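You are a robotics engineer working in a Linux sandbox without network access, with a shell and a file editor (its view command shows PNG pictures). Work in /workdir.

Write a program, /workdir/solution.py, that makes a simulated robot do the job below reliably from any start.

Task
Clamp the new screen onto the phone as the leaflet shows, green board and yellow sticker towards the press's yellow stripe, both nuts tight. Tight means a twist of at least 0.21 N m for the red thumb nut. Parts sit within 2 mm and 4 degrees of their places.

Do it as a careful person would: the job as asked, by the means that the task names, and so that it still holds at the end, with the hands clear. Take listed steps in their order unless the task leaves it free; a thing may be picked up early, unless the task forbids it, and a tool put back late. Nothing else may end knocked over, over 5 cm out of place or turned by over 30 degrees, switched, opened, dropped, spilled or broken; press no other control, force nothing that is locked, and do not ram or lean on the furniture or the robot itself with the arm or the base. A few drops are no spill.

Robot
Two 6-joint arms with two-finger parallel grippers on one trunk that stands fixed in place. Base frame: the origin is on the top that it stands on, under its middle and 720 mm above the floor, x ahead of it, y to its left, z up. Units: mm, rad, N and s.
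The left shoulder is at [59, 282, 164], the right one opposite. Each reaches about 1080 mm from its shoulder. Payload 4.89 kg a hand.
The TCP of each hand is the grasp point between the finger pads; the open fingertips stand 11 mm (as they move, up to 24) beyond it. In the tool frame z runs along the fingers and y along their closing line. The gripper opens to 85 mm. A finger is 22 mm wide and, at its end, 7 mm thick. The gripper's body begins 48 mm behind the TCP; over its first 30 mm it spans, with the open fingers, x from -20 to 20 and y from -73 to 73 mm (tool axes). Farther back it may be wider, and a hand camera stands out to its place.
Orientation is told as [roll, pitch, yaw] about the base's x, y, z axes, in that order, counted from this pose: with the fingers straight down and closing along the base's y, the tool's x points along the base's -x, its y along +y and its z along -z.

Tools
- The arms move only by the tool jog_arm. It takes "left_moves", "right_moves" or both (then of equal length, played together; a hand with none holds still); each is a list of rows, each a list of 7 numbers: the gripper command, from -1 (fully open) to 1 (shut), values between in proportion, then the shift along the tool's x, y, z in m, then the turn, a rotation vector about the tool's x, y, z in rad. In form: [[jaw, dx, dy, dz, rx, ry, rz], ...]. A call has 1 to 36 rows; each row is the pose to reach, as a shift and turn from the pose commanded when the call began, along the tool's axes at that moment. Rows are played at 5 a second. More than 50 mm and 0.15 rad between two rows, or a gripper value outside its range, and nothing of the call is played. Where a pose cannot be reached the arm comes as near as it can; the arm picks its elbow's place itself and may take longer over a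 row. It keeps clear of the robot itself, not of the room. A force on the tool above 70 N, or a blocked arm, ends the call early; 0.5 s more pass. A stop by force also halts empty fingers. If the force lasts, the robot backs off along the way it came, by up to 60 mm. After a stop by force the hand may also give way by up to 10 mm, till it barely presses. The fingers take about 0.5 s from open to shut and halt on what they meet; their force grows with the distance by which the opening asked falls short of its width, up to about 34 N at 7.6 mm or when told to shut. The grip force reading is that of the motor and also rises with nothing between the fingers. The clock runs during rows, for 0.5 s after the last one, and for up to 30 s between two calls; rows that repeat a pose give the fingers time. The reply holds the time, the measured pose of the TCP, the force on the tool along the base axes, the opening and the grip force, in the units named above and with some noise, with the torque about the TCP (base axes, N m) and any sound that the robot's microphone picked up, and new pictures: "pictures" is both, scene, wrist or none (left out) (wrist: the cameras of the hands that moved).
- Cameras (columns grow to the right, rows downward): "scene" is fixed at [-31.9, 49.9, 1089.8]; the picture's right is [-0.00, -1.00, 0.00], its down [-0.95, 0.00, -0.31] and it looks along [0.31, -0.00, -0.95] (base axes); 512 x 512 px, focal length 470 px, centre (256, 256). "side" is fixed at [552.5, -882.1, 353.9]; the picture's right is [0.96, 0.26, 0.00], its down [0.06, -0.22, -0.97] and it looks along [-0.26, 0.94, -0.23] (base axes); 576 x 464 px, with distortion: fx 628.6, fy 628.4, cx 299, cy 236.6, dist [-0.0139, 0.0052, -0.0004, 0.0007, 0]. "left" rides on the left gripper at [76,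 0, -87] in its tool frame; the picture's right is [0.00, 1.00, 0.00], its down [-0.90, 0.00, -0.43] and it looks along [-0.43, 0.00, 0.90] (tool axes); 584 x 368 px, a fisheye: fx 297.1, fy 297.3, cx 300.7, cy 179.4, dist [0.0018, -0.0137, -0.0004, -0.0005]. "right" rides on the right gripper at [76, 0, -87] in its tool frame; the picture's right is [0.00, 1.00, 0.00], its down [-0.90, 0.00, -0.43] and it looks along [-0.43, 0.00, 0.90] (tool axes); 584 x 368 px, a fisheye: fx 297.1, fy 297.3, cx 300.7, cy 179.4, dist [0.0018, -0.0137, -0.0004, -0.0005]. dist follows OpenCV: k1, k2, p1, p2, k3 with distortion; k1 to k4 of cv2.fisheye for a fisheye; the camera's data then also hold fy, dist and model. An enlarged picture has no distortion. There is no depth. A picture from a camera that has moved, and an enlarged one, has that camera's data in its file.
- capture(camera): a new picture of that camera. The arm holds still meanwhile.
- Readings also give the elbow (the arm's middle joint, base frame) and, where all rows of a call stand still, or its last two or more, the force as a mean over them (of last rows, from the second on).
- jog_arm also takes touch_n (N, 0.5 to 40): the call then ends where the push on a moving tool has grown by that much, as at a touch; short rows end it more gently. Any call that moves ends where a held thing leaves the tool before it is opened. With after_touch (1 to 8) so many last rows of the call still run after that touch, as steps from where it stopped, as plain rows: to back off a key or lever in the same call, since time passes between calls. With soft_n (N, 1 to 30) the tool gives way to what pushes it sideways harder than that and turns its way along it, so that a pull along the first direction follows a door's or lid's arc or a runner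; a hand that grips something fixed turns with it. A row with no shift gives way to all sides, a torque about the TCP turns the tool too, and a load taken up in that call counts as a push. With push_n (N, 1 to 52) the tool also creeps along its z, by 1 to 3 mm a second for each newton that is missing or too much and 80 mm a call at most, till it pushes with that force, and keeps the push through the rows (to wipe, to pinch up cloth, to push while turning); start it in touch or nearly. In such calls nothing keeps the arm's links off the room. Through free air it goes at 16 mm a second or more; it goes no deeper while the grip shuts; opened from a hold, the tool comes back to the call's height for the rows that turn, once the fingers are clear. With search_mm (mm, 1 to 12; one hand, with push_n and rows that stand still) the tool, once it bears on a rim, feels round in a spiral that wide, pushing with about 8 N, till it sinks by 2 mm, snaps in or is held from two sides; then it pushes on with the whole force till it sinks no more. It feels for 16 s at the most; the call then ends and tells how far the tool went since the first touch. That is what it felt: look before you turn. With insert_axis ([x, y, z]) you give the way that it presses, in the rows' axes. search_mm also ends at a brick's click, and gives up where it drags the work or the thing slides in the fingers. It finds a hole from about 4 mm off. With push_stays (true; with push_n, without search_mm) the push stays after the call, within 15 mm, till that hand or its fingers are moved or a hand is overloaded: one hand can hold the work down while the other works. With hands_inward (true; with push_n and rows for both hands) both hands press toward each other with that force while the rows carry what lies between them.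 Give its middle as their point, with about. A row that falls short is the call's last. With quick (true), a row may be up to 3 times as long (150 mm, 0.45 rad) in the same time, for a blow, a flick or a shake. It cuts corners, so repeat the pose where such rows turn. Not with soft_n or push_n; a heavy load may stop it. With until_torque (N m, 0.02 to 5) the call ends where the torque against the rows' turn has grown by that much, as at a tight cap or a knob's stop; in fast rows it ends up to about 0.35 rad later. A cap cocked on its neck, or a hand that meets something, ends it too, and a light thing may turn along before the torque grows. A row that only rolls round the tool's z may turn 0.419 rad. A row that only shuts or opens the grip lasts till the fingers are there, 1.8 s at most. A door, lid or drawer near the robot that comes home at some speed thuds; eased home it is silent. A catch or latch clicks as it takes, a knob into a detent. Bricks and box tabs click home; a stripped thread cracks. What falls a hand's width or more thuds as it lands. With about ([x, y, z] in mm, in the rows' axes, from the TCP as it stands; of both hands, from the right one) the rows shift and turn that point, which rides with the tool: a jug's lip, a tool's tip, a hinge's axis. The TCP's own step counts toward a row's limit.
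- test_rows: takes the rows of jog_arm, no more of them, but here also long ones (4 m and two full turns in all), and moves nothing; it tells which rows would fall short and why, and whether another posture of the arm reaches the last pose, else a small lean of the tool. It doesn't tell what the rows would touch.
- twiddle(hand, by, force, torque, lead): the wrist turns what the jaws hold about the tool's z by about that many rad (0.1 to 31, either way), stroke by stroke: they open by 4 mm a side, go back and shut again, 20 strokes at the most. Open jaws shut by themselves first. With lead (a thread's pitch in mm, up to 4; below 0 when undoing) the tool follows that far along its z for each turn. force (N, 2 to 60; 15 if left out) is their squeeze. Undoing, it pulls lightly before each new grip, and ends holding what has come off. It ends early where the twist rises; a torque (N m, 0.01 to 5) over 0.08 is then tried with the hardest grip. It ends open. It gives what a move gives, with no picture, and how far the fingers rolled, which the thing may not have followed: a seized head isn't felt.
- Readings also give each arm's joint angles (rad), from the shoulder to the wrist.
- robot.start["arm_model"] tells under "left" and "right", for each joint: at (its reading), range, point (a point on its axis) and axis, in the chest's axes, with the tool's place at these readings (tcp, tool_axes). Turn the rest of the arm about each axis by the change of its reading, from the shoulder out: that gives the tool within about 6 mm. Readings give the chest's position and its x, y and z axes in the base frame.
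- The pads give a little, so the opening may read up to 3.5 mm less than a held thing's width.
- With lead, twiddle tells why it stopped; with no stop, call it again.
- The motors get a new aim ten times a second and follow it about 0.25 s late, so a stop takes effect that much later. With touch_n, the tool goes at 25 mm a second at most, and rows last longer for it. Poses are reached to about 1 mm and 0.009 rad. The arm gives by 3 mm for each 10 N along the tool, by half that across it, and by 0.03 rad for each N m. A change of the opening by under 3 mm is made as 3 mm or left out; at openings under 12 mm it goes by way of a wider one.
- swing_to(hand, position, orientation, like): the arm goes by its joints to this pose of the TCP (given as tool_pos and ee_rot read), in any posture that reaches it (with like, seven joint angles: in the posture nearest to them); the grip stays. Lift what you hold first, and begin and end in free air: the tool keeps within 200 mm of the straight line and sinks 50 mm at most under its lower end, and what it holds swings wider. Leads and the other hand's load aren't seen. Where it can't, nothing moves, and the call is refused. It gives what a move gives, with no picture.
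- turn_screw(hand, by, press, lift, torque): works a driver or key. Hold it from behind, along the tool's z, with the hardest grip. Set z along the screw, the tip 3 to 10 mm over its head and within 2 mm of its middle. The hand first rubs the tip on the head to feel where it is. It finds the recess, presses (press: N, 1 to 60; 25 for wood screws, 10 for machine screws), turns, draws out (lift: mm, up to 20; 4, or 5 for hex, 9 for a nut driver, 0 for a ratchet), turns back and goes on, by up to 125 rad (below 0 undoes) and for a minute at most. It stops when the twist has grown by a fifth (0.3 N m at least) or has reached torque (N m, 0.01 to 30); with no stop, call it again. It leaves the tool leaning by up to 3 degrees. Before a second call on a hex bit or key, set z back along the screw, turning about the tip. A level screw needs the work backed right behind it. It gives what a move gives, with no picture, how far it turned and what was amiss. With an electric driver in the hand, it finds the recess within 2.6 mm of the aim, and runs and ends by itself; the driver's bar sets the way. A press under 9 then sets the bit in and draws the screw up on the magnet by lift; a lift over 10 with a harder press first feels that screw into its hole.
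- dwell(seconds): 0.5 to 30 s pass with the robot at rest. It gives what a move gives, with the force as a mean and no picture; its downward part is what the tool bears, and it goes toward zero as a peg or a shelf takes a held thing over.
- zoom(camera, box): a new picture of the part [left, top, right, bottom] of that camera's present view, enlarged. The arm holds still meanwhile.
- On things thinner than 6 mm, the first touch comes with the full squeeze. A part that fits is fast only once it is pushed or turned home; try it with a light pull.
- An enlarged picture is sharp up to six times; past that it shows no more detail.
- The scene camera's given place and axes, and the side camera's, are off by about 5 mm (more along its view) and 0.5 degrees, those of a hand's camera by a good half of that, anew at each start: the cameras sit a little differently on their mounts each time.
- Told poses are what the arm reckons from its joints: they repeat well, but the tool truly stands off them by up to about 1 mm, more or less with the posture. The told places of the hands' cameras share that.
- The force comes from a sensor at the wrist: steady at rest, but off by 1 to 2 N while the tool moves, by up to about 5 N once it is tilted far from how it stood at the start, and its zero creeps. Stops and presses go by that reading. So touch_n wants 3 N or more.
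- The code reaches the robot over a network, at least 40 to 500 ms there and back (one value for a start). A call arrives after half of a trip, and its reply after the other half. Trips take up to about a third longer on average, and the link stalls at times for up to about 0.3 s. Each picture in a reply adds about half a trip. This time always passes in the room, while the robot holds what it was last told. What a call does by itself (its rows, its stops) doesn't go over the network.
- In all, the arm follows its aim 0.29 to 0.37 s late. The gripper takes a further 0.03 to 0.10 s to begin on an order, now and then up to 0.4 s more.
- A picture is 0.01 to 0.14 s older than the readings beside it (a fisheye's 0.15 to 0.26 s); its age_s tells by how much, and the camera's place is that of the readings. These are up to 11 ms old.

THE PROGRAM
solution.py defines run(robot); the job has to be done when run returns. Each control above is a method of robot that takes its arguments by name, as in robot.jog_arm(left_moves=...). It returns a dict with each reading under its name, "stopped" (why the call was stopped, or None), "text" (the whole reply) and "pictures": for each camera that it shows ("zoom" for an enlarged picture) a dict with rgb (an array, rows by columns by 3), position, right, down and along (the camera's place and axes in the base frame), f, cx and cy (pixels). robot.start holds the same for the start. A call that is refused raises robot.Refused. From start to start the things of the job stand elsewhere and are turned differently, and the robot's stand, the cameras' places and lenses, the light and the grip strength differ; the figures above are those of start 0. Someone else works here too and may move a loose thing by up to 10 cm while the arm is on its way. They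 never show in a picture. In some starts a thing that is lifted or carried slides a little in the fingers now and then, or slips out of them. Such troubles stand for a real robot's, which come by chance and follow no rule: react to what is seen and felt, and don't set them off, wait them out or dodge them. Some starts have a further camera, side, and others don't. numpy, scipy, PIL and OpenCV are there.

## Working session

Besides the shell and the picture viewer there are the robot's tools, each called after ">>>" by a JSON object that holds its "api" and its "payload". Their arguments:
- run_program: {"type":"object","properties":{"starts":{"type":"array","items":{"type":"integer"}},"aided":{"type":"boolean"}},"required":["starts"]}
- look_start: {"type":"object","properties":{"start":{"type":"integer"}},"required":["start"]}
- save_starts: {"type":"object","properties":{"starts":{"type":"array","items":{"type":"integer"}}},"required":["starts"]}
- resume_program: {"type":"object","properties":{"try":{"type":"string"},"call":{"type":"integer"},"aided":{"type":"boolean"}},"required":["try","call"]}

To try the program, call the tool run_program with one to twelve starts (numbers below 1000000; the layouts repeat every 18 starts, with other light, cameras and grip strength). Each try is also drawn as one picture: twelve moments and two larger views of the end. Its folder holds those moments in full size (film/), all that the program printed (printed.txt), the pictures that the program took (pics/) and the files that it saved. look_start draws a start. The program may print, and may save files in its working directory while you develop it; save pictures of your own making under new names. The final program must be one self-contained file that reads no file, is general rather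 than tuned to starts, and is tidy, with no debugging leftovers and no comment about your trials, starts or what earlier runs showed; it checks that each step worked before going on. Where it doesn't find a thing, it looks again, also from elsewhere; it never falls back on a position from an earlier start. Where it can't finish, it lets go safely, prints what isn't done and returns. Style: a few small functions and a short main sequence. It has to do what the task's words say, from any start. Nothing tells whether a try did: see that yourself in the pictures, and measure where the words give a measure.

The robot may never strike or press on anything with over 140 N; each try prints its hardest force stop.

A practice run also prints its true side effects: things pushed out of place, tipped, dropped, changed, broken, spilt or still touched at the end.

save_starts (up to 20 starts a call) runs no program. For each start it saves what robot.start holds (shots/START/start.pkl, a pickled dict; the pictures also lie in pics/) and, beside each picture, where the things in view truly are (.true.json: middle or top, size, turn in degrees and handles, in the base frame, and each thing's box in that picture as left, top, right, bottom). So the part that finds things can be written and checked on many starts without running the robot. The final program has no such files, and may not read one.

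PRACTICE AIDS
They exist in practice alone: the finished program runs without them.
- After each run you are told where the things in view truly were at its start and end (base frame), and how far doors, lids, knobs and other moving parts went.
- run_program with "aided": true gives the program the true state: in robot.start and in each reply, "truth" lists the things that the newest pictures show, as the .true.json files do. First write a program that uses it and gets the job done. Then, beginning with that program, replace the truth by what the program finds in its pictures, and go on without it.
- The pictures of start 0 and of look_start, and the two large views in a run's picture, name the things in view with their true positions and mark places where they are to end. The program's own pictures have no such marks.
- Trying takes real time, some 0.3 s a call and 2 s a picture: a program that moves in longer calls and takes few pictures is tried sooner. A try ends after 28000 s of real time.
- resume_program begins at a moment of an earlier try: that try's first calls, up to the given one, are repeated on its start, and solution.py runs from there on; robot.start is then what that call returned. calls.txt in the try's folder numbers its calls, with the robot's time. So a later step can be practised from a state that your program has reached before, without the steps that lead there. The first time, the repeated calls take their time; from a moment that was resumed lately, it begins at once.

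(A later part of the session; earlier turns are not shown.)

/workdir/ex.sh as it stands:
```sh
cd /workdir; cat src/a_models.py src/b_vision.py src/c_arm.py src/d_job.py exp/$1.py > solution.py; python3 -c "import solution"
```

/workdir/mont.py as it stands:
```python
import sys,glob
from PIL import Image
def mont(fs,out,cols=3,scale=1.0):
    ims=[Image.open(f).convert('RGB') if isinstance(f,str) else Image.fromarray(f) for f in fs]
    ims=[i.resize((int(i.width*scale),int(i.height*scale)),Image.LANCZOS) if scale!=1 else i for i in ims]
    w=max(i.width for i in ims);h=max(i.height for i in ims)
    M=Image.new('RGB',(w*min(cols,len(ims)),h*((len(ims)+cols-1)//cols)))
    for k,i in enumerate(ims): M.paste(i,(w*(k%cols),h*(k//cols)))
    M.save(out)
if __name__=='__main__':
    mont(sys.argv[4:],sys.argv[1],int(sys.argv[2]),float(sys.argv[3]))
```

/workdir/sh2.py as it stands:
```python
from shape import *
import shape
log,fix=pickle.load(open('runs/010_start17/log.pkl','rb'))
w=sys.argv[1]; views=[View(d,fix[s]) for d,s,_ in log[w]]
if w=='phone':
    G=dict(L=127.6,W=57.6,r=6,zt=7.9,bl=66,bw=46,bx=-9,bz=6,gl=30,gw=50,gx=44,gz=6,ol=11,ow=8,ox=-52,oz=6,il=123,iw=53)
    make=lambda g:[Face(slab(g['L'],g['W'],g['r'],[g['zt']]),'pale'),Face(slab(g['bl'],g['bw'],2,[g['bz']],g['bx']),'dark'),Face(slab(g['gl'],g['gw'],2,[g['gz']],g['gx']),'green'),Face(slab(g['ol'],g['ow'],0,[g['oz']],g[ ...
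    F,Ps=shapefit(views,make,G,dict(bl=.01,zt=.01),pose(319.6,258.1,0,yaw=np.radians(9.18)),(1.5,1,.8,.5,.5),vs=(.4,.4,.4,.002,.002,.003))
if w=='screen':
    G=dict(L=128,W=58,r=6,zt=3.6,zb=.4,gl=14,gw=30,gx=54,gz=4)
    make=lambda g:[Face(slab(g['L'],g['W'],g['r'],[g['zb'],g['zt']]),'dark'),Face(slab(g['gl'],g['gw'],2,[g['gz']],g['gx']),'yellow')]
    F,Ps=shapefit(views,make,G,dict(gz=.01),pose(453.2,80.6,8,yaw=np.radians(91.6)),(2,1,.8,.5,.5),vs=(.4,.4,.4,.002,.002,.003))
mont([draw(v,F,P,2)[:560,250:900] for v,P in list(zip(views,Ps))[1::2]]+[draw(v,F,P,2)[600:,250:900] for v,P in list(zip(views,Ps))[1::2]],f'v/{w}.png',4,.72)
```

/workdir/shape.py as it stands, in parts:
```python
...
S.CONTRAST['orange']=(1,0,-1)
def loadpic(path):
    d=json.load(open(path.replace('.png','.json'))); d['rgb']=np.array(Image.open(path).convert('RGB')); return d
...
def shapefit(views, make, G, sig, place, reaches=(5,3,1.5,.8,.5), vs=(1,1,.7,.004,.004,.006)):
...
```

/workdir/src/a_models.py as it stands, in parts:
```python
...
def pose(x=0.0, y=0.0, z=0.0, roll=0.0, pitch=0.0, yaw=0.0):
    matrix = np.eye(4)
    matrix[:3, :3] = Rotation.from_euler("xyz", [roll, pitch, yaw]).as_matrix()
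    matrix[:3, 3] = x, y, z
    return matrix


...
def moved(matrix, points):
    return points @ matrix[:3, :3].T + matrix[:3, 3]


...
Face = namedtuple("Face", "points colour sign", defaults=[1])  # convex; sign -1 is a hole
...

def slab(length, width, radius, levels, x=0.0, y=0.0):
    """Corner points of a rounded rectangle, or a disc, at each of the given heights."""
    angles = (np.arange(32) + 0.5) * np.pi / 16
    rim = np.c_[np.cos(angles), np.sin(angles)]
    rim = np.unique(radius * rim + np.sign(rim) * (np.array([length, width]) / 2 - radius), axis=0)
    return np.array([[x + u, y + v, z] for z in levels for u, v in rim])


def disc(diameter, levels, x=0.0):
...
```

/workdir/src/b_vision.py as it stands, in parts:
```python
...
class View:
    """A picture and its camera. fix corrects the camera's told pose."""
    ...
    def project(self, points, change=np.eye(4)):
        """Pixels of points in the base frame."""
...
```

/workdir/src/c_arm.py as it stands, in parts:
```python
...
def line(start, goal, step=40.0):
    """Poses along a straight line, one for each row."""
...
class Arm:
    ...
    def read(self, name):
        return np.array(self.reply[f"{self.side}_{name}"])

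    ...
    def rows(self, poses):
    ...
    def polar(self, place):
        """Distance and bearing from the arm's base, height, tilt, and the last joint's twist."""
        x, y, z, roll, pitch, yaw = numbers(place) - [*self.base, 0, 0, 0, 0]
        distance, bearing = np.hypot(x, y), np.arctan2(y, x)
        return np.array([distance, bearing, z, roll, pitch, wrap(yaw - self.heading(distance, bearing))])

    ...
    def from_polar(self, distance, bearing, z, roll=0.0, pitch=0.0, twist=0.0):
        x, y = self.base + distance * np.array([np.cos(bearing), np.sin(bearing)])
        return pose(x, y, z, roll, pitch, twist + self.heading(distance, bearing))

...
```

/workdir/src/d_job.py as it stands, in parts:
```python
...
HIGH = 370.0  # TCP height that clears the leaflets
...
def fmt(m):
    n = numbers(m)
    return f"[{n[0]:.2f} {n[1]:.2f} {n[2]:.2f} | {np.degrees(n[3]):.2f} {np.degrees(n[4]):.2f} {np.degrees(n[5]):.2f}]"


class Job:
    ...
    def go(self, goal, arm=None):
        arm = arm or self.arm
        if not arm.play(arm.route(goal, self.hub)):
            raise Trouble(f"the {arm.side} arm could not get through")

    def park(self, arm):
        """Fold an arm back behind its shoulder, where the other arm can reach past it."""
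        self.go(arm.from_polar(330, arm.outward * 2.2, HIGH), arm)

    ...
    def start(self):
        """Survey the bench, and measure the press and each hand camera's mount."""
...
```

View /workdir/v/a.png

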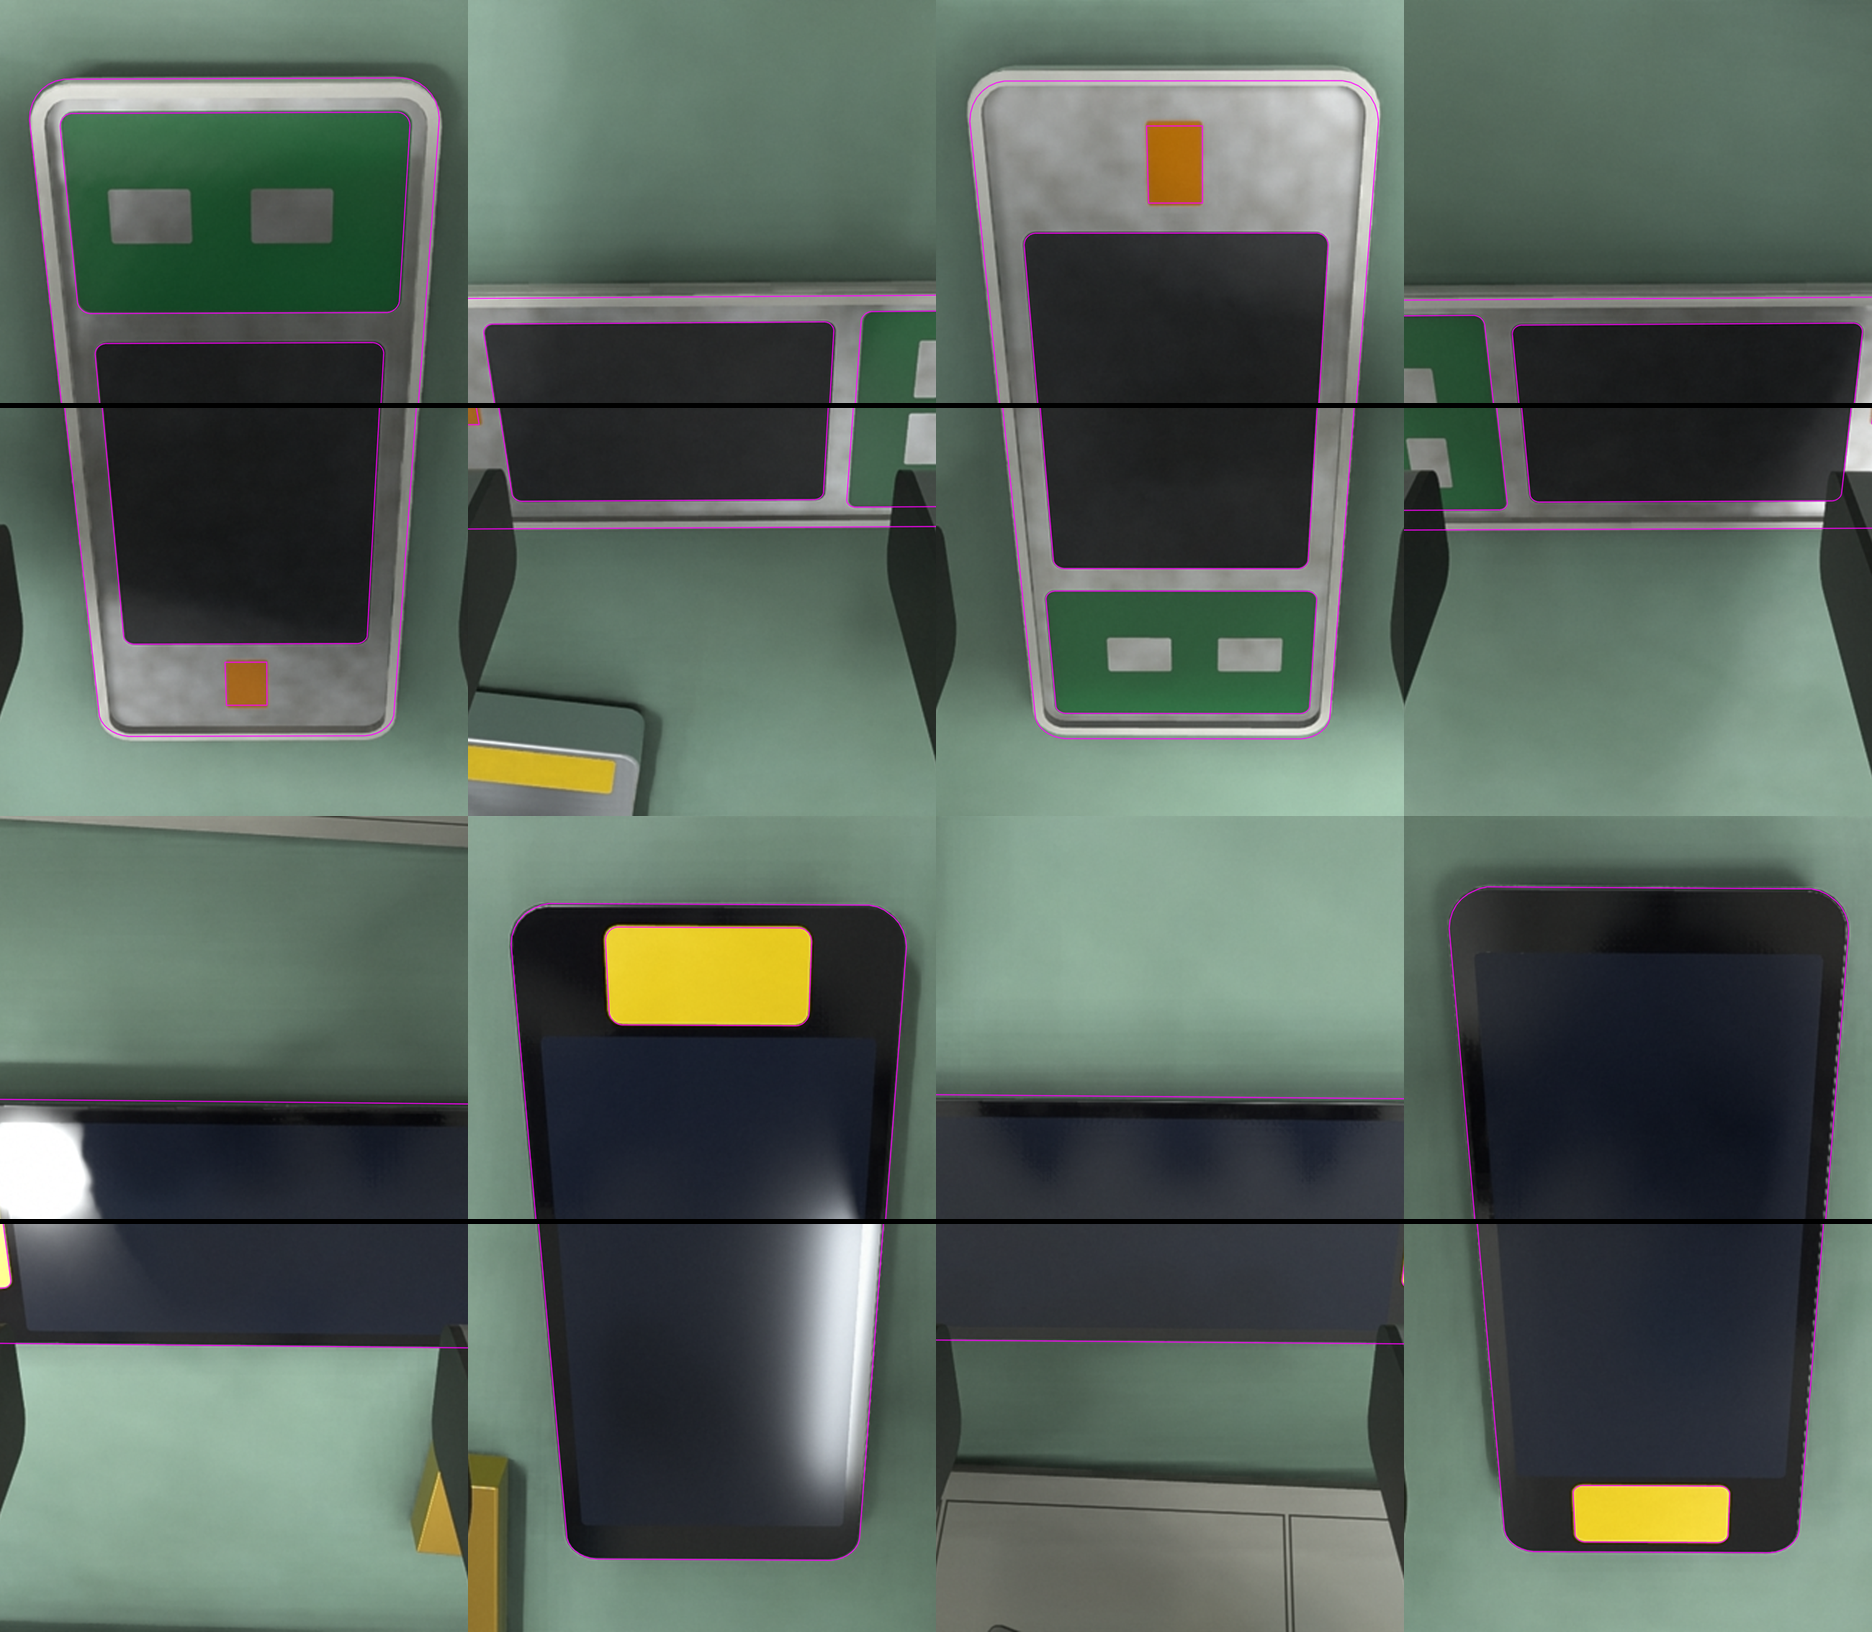

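```bash
cd /workdir && python3 - <<'EOF'
s=open('shape.py').read()
s=s.replace("def loadpic","""def slab(length, width, radius, levels, x=0.0, y=0.0):
    angles = (np.arange(32) + 0.5) * np.pi / 16
    rim = np.c_[np.cos(angles), np.sin(angles)]
    rim = radius * rim + np.sign(rim) * (np.array([length, width]) / 2 - radius)
    if radius==0: rim=rim[::8]
    return np.array([[x + u, y + v, z] for z in levels for u, v in rim])
def disc(diameter, levels, x=0.0): return slab(diameter, diameter, diameter / 2, levels, x)
def loadpic""")
open('shape.py','w').write(s)
EOF
python3 sh2.py phone; python3 sh2.py screen; for w in blue nut collar; do echo == $w; python3 shape.py $w; done
```

```text
{'L': 127.96, 'W': 57.99, 'r': 6.13, 'zt': 7.9, 'bl': 66.0, 'bw': 46.0, 'bx': -8.02, 'bz': 6.12, 'gl': 29.92, 'gw': 49.88, 'gx': 45.0, 'gz': 6.16, 'ol': 11.97, 'ow': 7.96, 'ox': -51.02, 'oz': 6.16, 'il': 123.0, 'iw': 53.0}
faces med [0.018, 0.013, 0.016, 0.016]
[318.81 258.05 0.24 | 0.09 0.05 9.16]
[318.91 257.79 0.20 | 0.08 0.03 9.15]
[318.30 258.10 -0.06 | 0.06 0.06 9.14]
[318.88 258.17 0.24 | 0.08 0.09 9.16]
[318.46 257.65 0.10 | 0.05 0.08 9.17]
[318.44 257.83 0.10 | 0.07 0.05 9.17]
[318.84 257.90 0.07 | 0.07 0.03 9.16]
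[318.73 257.71 0.25 | 0.06 0.02 9.16]
{'L': 128.06, 'W': 57.82, 'r': 5.84, 'zt': 3.84, 'zb': 5.05, 'gl': 14.27, 'gw': 30.23, 'gx': 54.17, 'gz': 4.0}
faces med [0.041, 0.035]
[453.09 80.49 8.05 | 0.04 -0.06 91.54]
[452.96 80.44 7.89 | 0.01 -0.07 91.56]
[452.90 80.61 7.67 | 0.06 -0.09 91.56]
[452.79 80.60 7.96 | 0.04 -0.13 91.56]
[453.13 80.37 7.75 | 0.02 -0.06 91.60]
[452.74 80.45 7.90 | -0.01 -0.05 91.50]
[452.96 80.60 7.74 | 0.02 -0.11 91.54]
[453.03 80.43 7.82 | 0.02 -0.07 91.56]
== blue
{'L': 128.0, 'W': 58.16, 'r': 6.0, 'zt': 5.7, 'zb': 3.64}
faces med [0.03]
[217.96 -153.33 0.83 | -1.70 -0.08 -0.04]
[218.08 -153.68 0.57 | -1.43 -0.07 -0.04]
[218.42 -154.22 -0.13 | -0.68 0.03 -0.04]
[218.14 -154.25 0.18 | -0.73 -0.14 -0.05]
[218.25 -153.69 -0.00 | -1.46 -0.03 -0.05]
[218.28 -153.72 0.39 | -1.30 -0.08 -0.07]
[217.82 -154.05 0.21 | -0.66 -0.15 -0.04]
[218.18 -154.01 0.12 | -0.73 0.05 -0.04]
== nut
{'D': 30.22, 'zb': 5.63, 'zt': 14.5, 'h': 8.7, 'hz': 14.61}
faces med [0.083, 0.015]
[369.14 -202.07 0.30 | 0.03 0.02 -3.35]
[369.28 -202.30 -0.24 | -0.01 0.00 -3.35]
[369.12 -202.14 0.23 | 0.03 -0.00 -3.34]
[369.26 -202.18 -0.20 | 0.04 -0.02 -3.34]
[369.32 -202.01 0.29 | 0.02 0.01 -3.34]
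[369.25 -201.98 -0.10 | 0.07 0.00 -3.35]
[369.18 -201.81 0.26 | 0.03 -0.00 -3.34]
[368.93 -202.13 -0.22 | 0.01 0.02 -3.34]
== collar
{'D': 22.12, 'zb': 0.58, 'zt': 8.5, 'h': 8.91, 'hz': 8.52}
faces med [0.015, 0.008]
[176.24 -235.52 -0.03 | 0.01 -0.03 2.68]
[176.24 -235.53 -0.04 | 0.01 -0.02 2.68]
[176.17 -235.59 0.14 | 0.01 -0.03 2.67]
[176.11 -235.40 0.32 | -0.00 -0.03 2.68]
[176.18 -235.09 0.37 | 0.00 -0.03 2.68]
[176.16 -235.40 0.17 | 0.01 -0.04 2.68]
[176.04 -235.11 0.14 | 0.00 -0.02 2.69]
[176.03 -235.11 0.13 | -0.00 -0.02 2.68]
```

```bash
cd /workdir && cat > exp/e2.py <<'EOF'

def run(robot):
    job = Job(robot)
    arm = job.arms[1]
    job.park(job.arms[0]); job.arm = arm
    P = pose(272, 60, 150, yaw=np.pi/2)
    job.go(arm.from_polar(*arm.polar(P)[:2], HIGH)); job.go(P)
    cmd = [arm.aim.copy()]
    def step(name, d, n=1, hold=1, **kw):
        goal = cmd[0] @ pose(*d)
        arm.aim = cmd[0]
        poses = line(cmd[0], goal, norm(d[:3])/n+1e-6 if n > 1 else 40) + [goal]*hold
        arm.reply = robot.jog_arm(**arm.rows(poses), **kw)
        cmd[0] = goal
        print(name, d, 'err', fmt(inv(goal) @ arm.pose), arm.read('joint angles'), arm.read('contact_force'))
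    for k in range(3): step('still', [0,0,0])
    for k in range(5): step('down', [0,0,-5], 3)
    for k in range(2): step('still', [0,0,0], hold=10)
    for k in range(5): step('up', [0,0,5], 3)
    for ax in (0, 1):
        for s in (1, -1):
            for k in range(6):
                d = [0,0,0]; d[ax] = 0.3*s; step('side', d)
    for k in range(6): step('down', [0,0,-1.5])
    for k in range(3): step('downtouch', [0,0,-5], 3, touch_n=8)
    for s in (1,-1):
        for k in range(5): step('yaw', [0,0,0,0,0,0.003*s])
EOF
bash ex.sh e2
```

```text
(no output)
```

>>> {"api": "run_program", "payload": {"starts": [17]}}

```text
start 17: the program ran to its end; ended at 109 s after 62 calls; force stops 0; side effects: none; picture: runs/011_start17/film.png
truly, at the start (base frame, mm): red press pad middle [81.0, 165.0, 3.0], turned 88.0 degrees; white phone body middle [320.0, 259.0, 4.0], turned -171.0 degrees; new phone screen middle [454.0, 82.0, 10.0], turned -88.0 degrees; blue press pad middle [218.0, -153.0, 3.0], turned 0.0 degrees; gold pressure bar middle [373.0, -37.0, 5.0], turned -95.0 degrees; white collar middle [176.0, -234.0, 5.0], turned 42.0 degrees; white collar middle [124.0, 43.0, 5.0], turned -21.0 degrees; red thumb nut middle [467.0, -206.0, 8.0], turned -51.0 degrees; red thumb nut middle [369.0, -200.0, 8.0], turned 36.0 degrees; small white monitor middle [505.0, -385.0, 43.0], turned -90.0 degrees; black thumb nut middle [423.0, -280.0, 8.0], turned -90.0 degrees; screen press leaflet middle [623.0, -11.0, 133.0], turned -91.0 degrees; short orange spacer middle [430.0, -357.0, 10.0], turned -90.0 degrees; black thumb nut middle [365.0, -280.0, 8.0], turned -90.0 degrees; monitor rest middle [505.0, -385.0, 9.0], turned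 -90.0 degrees; long black spacer middle [430.0, -425.0, 28.0], turned -90.0 degrees
truly, at the end (base frame, mm): red press pad middle [81.0, 165.0, 3.0], turned 88.0 degrees; white phone body middle [320.0, 259.0, 4.0], turned -171.0 degrees; new phone screen middle [454.0, 82.0, 10.0], turned -88.0 degrees; blue press pad middle [218.0, -153.0, 3.0], turned 0.0 degrees; gold pressure bar middle [373.0, -37.0, 5.0], turned -95.0 degrees; white collar middle [176.0, -234.0, 5.0], turned 42.0 degrees; white collar middle [124.0, 43.0, 5.0], turned -21.0 degrees; red thumb nut middle [467.0, -206.0, 8.0], turned -51.0 degrees; red thumb nut middle [369.0, -200.0, 8.0], turned 36.0 degrees; screen press middle [272.0, 60.0, 37.0], turned -90.0 degrees; screen press leaflet middle [623.0, -11.0, 133.0], turned -91.0 degrees; gold board clamp middle [250.0, -280.0, 4.0], turned -90.0 degrees; gold board clamp middle [305.0, -280.0, 4.0], turned -90.0 degrees; black thumb nut middle [365.0, -280.0, 8.0], turned -90.0 degrees; black thumb nut middle [423.0, -280.0, 8.0], turned -90.0 degrees
r [0.28 0.16 0.20 | 0.09 -0.14 -0.08] [ 0.895  0.155  0.     1.93   2.087  1.567 -0.674] [ 0.2 -0.4 -0.1]
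down [0, 0, -1.5] err [0.18 0.16 0.10 | 0.09 -0.14 -0.08] [ 0.895  0.157  0.     1.934  2.093  1.567 -0.674] [ 0.2 -0.3 -0.1]
down [0, 0, -1.5] err [0.08 -0.04 0.40 | 0.09 -0.14 -0.08] [ 0.895  0.159  0.     1.934  2.094  1.567 -0.674] [ 0.3 -0.3  0.1]
down [0, 0, -1.5] err [0.08 0.16 -0.00 | 0.09 -0.14 -0.08] [ 0.895  0.161  0.     1.937  2.1    1.567 -0.674] [ 0.2 -0.4  0.2]
down [0, 0, -1.5] err [0.28 0.16 0.70 | 0.09 -0.14 -0.08] [ 0.895  0.162  0.     1.939  2.103  1.567 -0.674] [ 0.1 -0.5  0.5]
down [0, 0, -1.5] err [0.27 0.06 -0.10 | 0.09 -0.14 -0.08] [ 0.895  0.166  0.     1.943  2.108  1.567 -0.674] [ 0.3 -0.2  0.7]
downtouch [0, 0, -5] err [0.27 0.05 0.30 | 0.09 -0.14 -0.08] [ 0.895  0.173  0.     1.948  2.121  1.567 -0.674] [ 0.4 -0.1  0.9]
downtouch [0, 0, -5] err [0.37 -0.15 -0.00 | 0.09 -0.14 -0.08] [ 0.895  0.18   0.     1.955  2.135  1.567 -0.674] [ 0.4 -0.2  0.9]
downtouch [0, 0, -5] err [0.47 -0.05 -0.10 | 0.09 -0.14 -0.08] [ 0.895  0.187  0.     1.962  2.149  1.567 -0.674] [ 0.2 -0.3  0.6]
yaw [0, 0, 0, 0, 0, 0.003] err [0.47 -0.05 -0.00 | 0.09 -0.14 -0.25] [ 0.895  0.187  0.     1.962  2.149  1.567 -0.674] [ 0.3 -0.4  0.7]
yaw [0, 0, 0, 0, 0, 0.003] err [0.47 -0.05 -0.10 | 0.09 -0.19 0.09] [ 0.895  0.187  0.     1.962  2.149  1.567 -0.682] [ 0.5 -0.5  0.7]
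yaw [0, 0, 0, 0, 0, 0.003] err [0.47 -0.05 -0.10 | 0.09 -0.19 -0.08] [ 0.895  0.187  0.     1.962  2.149  1.567 -0.682] [ 0.2 -0.5  0.7]
yaw [0, 0, 0, 0, 0, 0.003] err [0.46 -0.06 -0.10 | 0.09 -0.19 -0.25] [ 0.895  0.187  0.     1.962  2.149  1.567 -0.682] [ 0.5 -0.6  0.5]
yaw [0, 0, 0, 0, 0, 0.003] err [0.46 -0.06 -0.10 | 0.09 -0.19 0.09] [ 0.895  0.187  0.     1.962  2.149  1.567 -0.691] [ 0.4 -0.3  0.7]
yaw [0, 0, 0, 0, 0, -0.003] err [0.46 -0.06 -0.10 | 0.09 -0.19 0.26] [ 0.895  0.187  0.     1.962  2.149  1.567 -0.691] [ 0.3 -0.4  0.9]
yaw [0, 0, 0, 0, 0, -0.003] err [0.47 -0.05 -0.20 | 0.09 -0.14 -0.08] [ 0.895  0.187  0.     1.962  2.149  1.567 -0.682] [ 0.4 -0.2  0.6]
yaw [0, 0, 0, 0, 0, -0.003] err [0.47 -0.05 -0.20 | 0.09 -0.14 0.09] [ 0.895  0.187  0.     1.962  2.149  1.567 -0.682] [ 0.3 -0.4  0.8]
yaw [0, 0, 0, 0, 0, -0.003] err [0.47 -0.05 -0.20 | 0.09 -0.14 0.26] [ 0.895  0.187  0.     1.962  2.149  1.567 -0.682] [ 0.5 -0.3  0.7]
yaw [0, 0, 0, 0, 0, -0.003] err [0.47 -0.05 -0.20 | 0.09 -0.14 -0.08] [ 0.895  0.187  0.     1.962  2.149  1.567 -0.674] [ 0.6 -0.3  0.6]
```

```bash
cd /workdir && cut -c1-130 runs/011_start17/printed.txt | head -45; python3 -c "
import pickle
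s=pickle.load(open('shots/17/start.pkl','rb'))
for k,v in s['arm_model']['right'].items(): print(k,v)
print([k for k in s])"
```

```text
still [0, 0, 0] err [0.08 0.16 0.10 | 0.09 -0.14 -0.08] [ 0.895  0.154  0.     1.929  2.084  1.567 -0.674] [-0.2 -0.5  0.8]
still [0, 0, 0] err [0.08 0.16 0.10 | 0.09 -0.14 -0.08] [ 0.895  0.154  0.     1.929  2.084  1.567 -0.674] [-0.2 -0.7  0.7]
still [0, 0, 0] err [0.08 0.16 0.10 | 0.09 -0.14 -0.08] [ 0.895  0.154  0.     1.929  2.084  1.567 -0.674] [-0.3 -0.5  0.4]
down [0, 0, -5] err [0.18 0.16 0.10 | 0.09 -0.14 -0.08] [ 0.895  0.161  0.     1.936  2.098  1.567 -0.674] [-0.2 -0.5  0.3]
down [0, 0, -5] err [0.27 -0.14 0.10 | 0.09 -0.14 -0.08] [ 0.895  0.168  0.     1.943  2.11   1.567 -0.674] [ 0.2 -0.2  1. ]
down [0, 0, -5] err [0.47 -0.05 0.50 | 0.09 -0.14 -0.08] [ 0.895  0.173  0.     1.95   2.124  1.567 -0.674] [ 0.1 -0.3  0.9]
down [0, 0, -5] err [0.37 -0.05 0.40 | 0.09 -0.14 -0.08] [ 0.895  0.18   0.     1.957  2.136  1.567 -0.674] [0.3 0.2 0.6]
down [0, 0, -5] err [0.37 -0.05 0.50 | 0.09 -0.14 -0.08] [ 0.895  0.187  0.     1.962  2.15   1.567 -0.674] [ 0.2 -0.2  0.8]
still [0, 0, 0] err [0.37 -0.05 0.50 | 0.09 -0.14 -0.08] [ 0.895  0.187  0.     1.962  2.15   1.567 -0.674] [0.1 0.  0.8]
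still [0, 0, 0] err [0.37 -0.05 0.50 | 0.09 -0.14 -0.08] [ 0.895  0.187  0.     1.962  2.15   1.567 -0.674] [0.1 0.  0.8]
up [0, 0, 5] err [0.37 0.05 0.40 | 0.09 -0.14 -0.08] [ 0.895  0.18   0.     1.957  2.136  1.567 -0.674] [0.3 0.4 0.4]
up [0, 0, 5] err [0.27 -0.25 0.80 | 0.09 -0.14 -0.08] [ 0.895  0.173  0.     1.95   2.124  1.567 -0.674] [ 0.2  0.1 -0.2]
up [0, 0, 5] err [0.27 -0.14 0.30 | 0.09 -0.14 -0.08] [ 0.895  0.166  0.     1.943  2.11   1.567 -0.674] [ 0.1 -0.3 -0.2]
up [0, 0, 5] err [-0.02 0.16 -0.00 | 0.09 -0.14 -0.08] [ 0.895  0.161  0.     1.936  2.098  1.567 -0.674] [ 0.2 -0.2 -0.1]
up [0, 0, 5] err [0.18 0.36 0.10 | 0.09 -0.14 -0.08] [ 0.895  0.154  0.     1.929  2.084  1.567 -0.674] [ 0.1 -0.2 -0.5]
side [0.3, 0, 0] err [-0.12 0.36 -0.00 | 0.09 -0.14 -0.08] [ 0.895  0.154  0.     1.929  2.084  1.567 -0.674] [ 0.4 -0.4 -0.4]
side [0.3, 0, 0] err [0.68 -0.04 0.10 | 0.09 -0.14 -0.08] [ 0.897  0.155  0.     1.927  2.084  1.567 -0.674] [ 0.1 -0.3 -0.1]
side [0.3, 0, 0] err [0.28 -0.04 0.10 | 0.09 -0.14 -0.08] [ 0.897  0.155  0.     1.927  2.084  1.567 -0.674] [ 0.2 -0.2 -0.2]
side [0.3, 0, 0] err [-0.02 -0.04 0.10 | 0.09 -0.14 -0.08] [ 0.897  0.155  0.     1.927  2.084  1.567 -0.674] [ 0.5 -0.4 -0.1]
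side [0.3, 0, 0] err [0.78 0.16 0.10 | 0.09 -0.14 -0.08] [ 0.899  0.159  0.     1.923  2.084  1.567 -0.672] [ 0.1 -0.1 -0.2]
side [0.3, 0, 0] err [0.38 0.16 0.10 | 0.09 -0.14 -0.08] [ 0.899  0.159  0.     1.923  2.084  1.567 -0.672] [ 0.  -0.2 -0.2]
side [-0.3, 0, 0] err [0.68 0.16 0.10 | 0.09 -0.14 -0.08] [ 0.899  0.159  0.     1.923  2.084  1.567 -0.672] [ 0.2 -0.2 -0.4]
side [-0.3, 0, 0] err [0.98 0.16 0.10 | 0.09 -0.14 -0.08] [ 0.899  0.159  0.     1.923  2.084  1.567 -0.672] [ 0.1 -0.1 -0.2]
side [-0.3, 0, 0] err [0.38 0.16 0.10 | 0.09 -0.14 -0.08] [ 0.897  0.155  0.     1.927  2.084  1.567 -0.674] [ 0.2 -0.1 -0.1]
side [-0.3, 0, 0] err [0.78 0.16 -0.00 | 0.09 -0.14 -0.08] [ 0.897  0.155  0.     1.927  2.084  1.567 -0.674] [ 0.  -0.1 -0.1]
side [-0.3, 0, 0] err [1.08 0.16 -0.00 | 0.09 -0.14 -0.08] [ 0.897  0.155  0.     1.927  2.084  1.567 -0.674] [0.1 0.1 0. ]
side [-0.3, 0, 0] err [0.18 0.06 -0.00 | 0.09 -0.14 -0.08] [ 0.895  0.154  0.     1.929  2.084  1.567 -0.674] [ 0.2 -0.3 -0.3]
side [0, 0.3, 0] err [0.18 -0.24 -0.00 | 0.09 -0.14 -0.08] [ 0.895  0.154  0.     1.929  2.084  1.567 -0.674] [ 0.1 -0.2 -0.1]
side [0, 0.3, 0] err [0.18 -0.54 -0.00 | 0.09 -0.14 -0.08] [ 0.895  0.154  0.     1.929  2.084  1.567 -0.674] [ 0.3  0.  -0.1]
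side [0, 0.3, 0] err [0.18 0.16 -0.10 | 0.09 -0.14 -0.08] [ 0.897  0.154  0.     1.93   2.084  1.567 -0.674] [ 0.  -0.2 -0.1]
side [0, 0.3, 0] err [0.18 -0.14 -0.10 | 0.09 -0.14 -0.08] [ 0.897  0.154  0.     1.93   2.084  1.567 -0.674] [ 0.1  0.  -0.2]
side [0, 0.3, 0] err [0.18 -0.44 -0.10 | 0.09 -0.14 -0.08] [ 0.897  0.154  0.     1.93   2.084  1.567 -0.674] [ 0.3  0.  -0.2]
side [0, 0.3, 0] err [0.08 0.16 -0.30 | 0.09 -0.14 -0.08] [ 0.899  0.152  0.     1.932  2.086  1.567 -0.672] [ 0.  -0.2 -0.3]
side [0, -0.3, 0] err [0.08 0.46 -0.30 | 0.09 -0.14 -0.08] [ 0.899  0.152  0.     1.932  2.086  1.567 -0.672] [ 0.1 -0.2 -0.1]
side [0, -0.3, 0] err [0.08 -0.14 -0.10 | 0.09 -0.14 -0.08] [ 0.897  0.154  0.     1.93   2.084  1.567 -0.674] [ 0.2 -0.2 -0.2]
side [0, -0.3, 0] err [0.08 0.16 -0.10 | 0.09 -0.14 -0.08] [ 0.897  0.154  0.     1.93   2.084  1.567 -0.674] [ 0.  -0.1 -0.1]
side [0, -0.3, 0] err [0.08 0.46 -0.10 | 0.09 -0.14 -0.08] [ 0.897  0.154  0.     1.93   2.084  1.567 -0.674] [ 0.1 -0.2 -0.4]
side [0, -0.3, 0] err [0.08 -0.24 -0.30 | 0.09 -0.14 -0.08] [ 0.895  0.154  0.     1.929  2.084  1.567 -0.674] [ 0.2 -0.3 -0.5]
side [0, -0.3, 0] err [0.08 0.06 -0.30 | 0.09 -0.14 -0.08] [ 0.895  0.154  0.     1.929  2.084  1.567 -0.674] [ 0.2 -0.4 -0.6]
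down [0, 0, -1.5] err [0.28 0.16 0.20 | 0.09 -0.14 -0.08] [ 0.895  0.155  0.     1.93   2.087  1.567 -0.674] [ 0.2 -0.4 -0.1]
down [0, 0, -1.5] err [0.18 0.16 0.10 | 0.09 -0.14 -0.08] [ 0.895  0.157  0.     1.934  2.093  1.567 -0.674] [ 0.2 -0.3 -0.1]
down [0, 0, -1.5] err [0.08 -0.04 0.40 | 0.09 -0.14 -0.08] [ 0.895  0.159  0.     1.934  2.094  1.567 -0.674] [ 0.3 -0.3  0.1]
down [0, 0, -1.5] err [0.08 0.16 -0.00 | 0.09 -0.14 -0.08] [ 0.895  0.161  0.     1.937  2.1    1.567 -0.674] [ 0.2 -0.4  0.2]
down [0, 0, -1.5] err [0.28 0.16 0.70 | 0.09 -0.14 -0.08] [ 0.895  0.162  0.     1.939  2.103  1.567 -0.674] [ 0.1 -0.5  0.5]
down [0, 0, -1.5] err [0.27 0.06 -0.10 | 0.09 -0.14 -0.08] [ 0.895  0.166  0.     1.943  2.108  1.567 -0.674] [ 0.3 -0.2  0.7]
at [0.14556, -0.01361, 0.0, 1.73748, 1.72526, 1.57184, 0.14591]
range [[-2.96706, 2.96706], [-1.65806, 1.95477], [0.0, 0.0], [0.03491, 2.86234], [-1.15192, 4.76475], [-2.96706, 2.96706], [-3.05433, 3.05433]]
point [[60.0, -420.0, 0.0], [40.0, -283.5, 0.0], [40.0, -283.5, 0.0], [53.3, -413.9, 425.0], [436.6, -357.7, 365.2], [418.2, -232.1, 365.2], [517.2, -217.6, 265.3]]
axis [[0.0, 0.0, 1.0], [-0.1451, 0.9894, 0.0], [0.0, 0.0, 0.0], [-0.1451, 0.9894, 0.0], [0.1451, -0.9894, 0.0], [-0.9894, -0.1451, -0.0013], [0.0015, -0.0009, -1.0]]
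slides [False, False, False, False, False, False, False]
tcp [517.4, -217.8, 123.3]
tool_axes [[-1.0, 0.0003, -0.0015], [0.0003, 1.0, -0.0009], [0.0015, -0.0009, -1.0]]
['stopped', 'text', 'time', 'left_tool_pos', 'left_ee_rot', 'left_contact_force', 'left_torque', 'left_gripper_width', 'left_grip_force', 'left_joint angles', 'left_elbow', 'right_tool_pos', 'right_ee_rot', 'right_contact_force', 'right_torque', 'right_gripper_width', 'right_grip_force', 'right_joint angles', 'right_elbow', 'chest position', 'chest axes', 'pictures', 'arm_model']
```

```bash
cd /workdir && cat > sh3.py <<'EOF'
from shape import *
import shape
_,fixes,press=pickle.load(open('runs/009_start17/debug.pkl','rb'))
fix=dict(left=fixes[0],right=fixes[1])
st=pickle.load(open('shots/17/start.pkl','rb'))
def mount(side): return inv(pose(*st[side+'_tool_pos'],*st[side+'_ee_rot']))@View(st['pictures'][side]).told
def V(n,side):
    v=View(loadpic(f'runs/009_start17/pics/{n:03d}_zoom.png'),fix[side]); v.hand=v.told@inv(mount(side)); return v
if __name__=='__main__':
  for n,col,h in ((71,'red',pose(-.3,0,-21.6)),(74,'red',pose(-.3,0,-21.6)),(171,'blue',pose(-.5,0,-21.5)),(173,'blue',pose(-.5,0,-21.5))):
    v=V(n,'right')
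    G=dict(L=128,W=58,r=6)
    make=lambda g:[Face(slab(g['L'],g['W'],g['r'],[5.7]),col)]
    for sig,vs in ((dict(L=.01),(2,2,2,.005,.03,.02)),(dict(),(2,2,.01,.005,.03,.02))):
        F,Ps=shapefit([v],make,G,sig,v.hand@h,(3,1.5,.8,.5),vs=vs); print(n,'  in hand',fmt(inv(v.hand)@Ps[0]))
EOF
python3 sh3.py | grep -v "^\["
```

```text
{'L': 128.0, 'W': 56.02, 'r': 6.12}
faces med [0.042]
71   in hand [0.85 -1.01 -21.97 | -0.15 -0.05 -0.28]
{'L': 127.58, 'W': 55.84, 'r': 6.1}
faces med [0.042]
71   in hand [0.60 -1.01 -21.65 | -0.15 -0.04 -0.28]
{'L': 128.0, 'W': 55.9, 'r': 5.85}
faces med [0.052]
74   in hand [0.88 -1.06 -21.94 | -0.08 -0.01 -0.28]
{'L': 127.61, 'W': 55.73, 'r': 5.83}
faces med [0.052]
74   in hand [0.65 -1.05 -21.65 | -0.08 -0.00 -0.28]
{'L': 128.0, 'W': 55.82, 'r': 6.57}
faces med [0.046]
171   in hand [-0.96 -0.96 -21.58 | -0.06 0.06 -0.30]
{'L': 127.94, 'W': 55.8, 'r': 6.57}
faces med [0.046]
171   in hand [-0.99 -0.96 -21.54 | -0.06 0.06 -0.30]
{'L': 128.0, 'W': 55.89, 'r': 6.07}
faces med [0.05]
173   in hand [-0.67 -1.01 -21.78 | -0.04 -0.73 -0.33]
{'L': 127.7, 'W': 55.76, 'r': 6.06}
faces med [0.046]
173   in hand [-0.84 -1.01 -21.55 | -0.04 -0.72 -0.33]
```

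```bash
cd /workdir && cat > sh4.py <<'EOF'
from sh3 import *
ims=[]
for n,side in ((64,'right'),(71,'right'),(97,'left'),(106,'left'),(246,'left'),(302,'right')):
    v=V(n,side)
    ys=np.arange(-56,56,.125); zs=np.arange(-30,10,.125)
    P=np.stack([np.full((len(zs),len(ys)),-11.),*np.meshgrid(ys,zs)],-1)
    u=v.project(moved(v.hand,P)).astype(np.float32)
    im=cv2.remap(v.data['rgb'],u,None,cv2.INTER_CUBIC); im=(255*(im/255.)**.6).astype(np.uint8)
    for y in range(-50,51,5):
        c=int((y+56)*8); cv2.line(im,(c,0),(c,25 if y%10 else 320),(255,0,255),1); 
    for z in range(-30,10,10):
        c=int((z+30)*8); cv2.line(im,(0,c),(20,c),(255,0,255),1)
    ims.append(im)
mont(ims,'v/a.png',2,1)
EOF
python3 sh4.py
```

```text
(no output)
```

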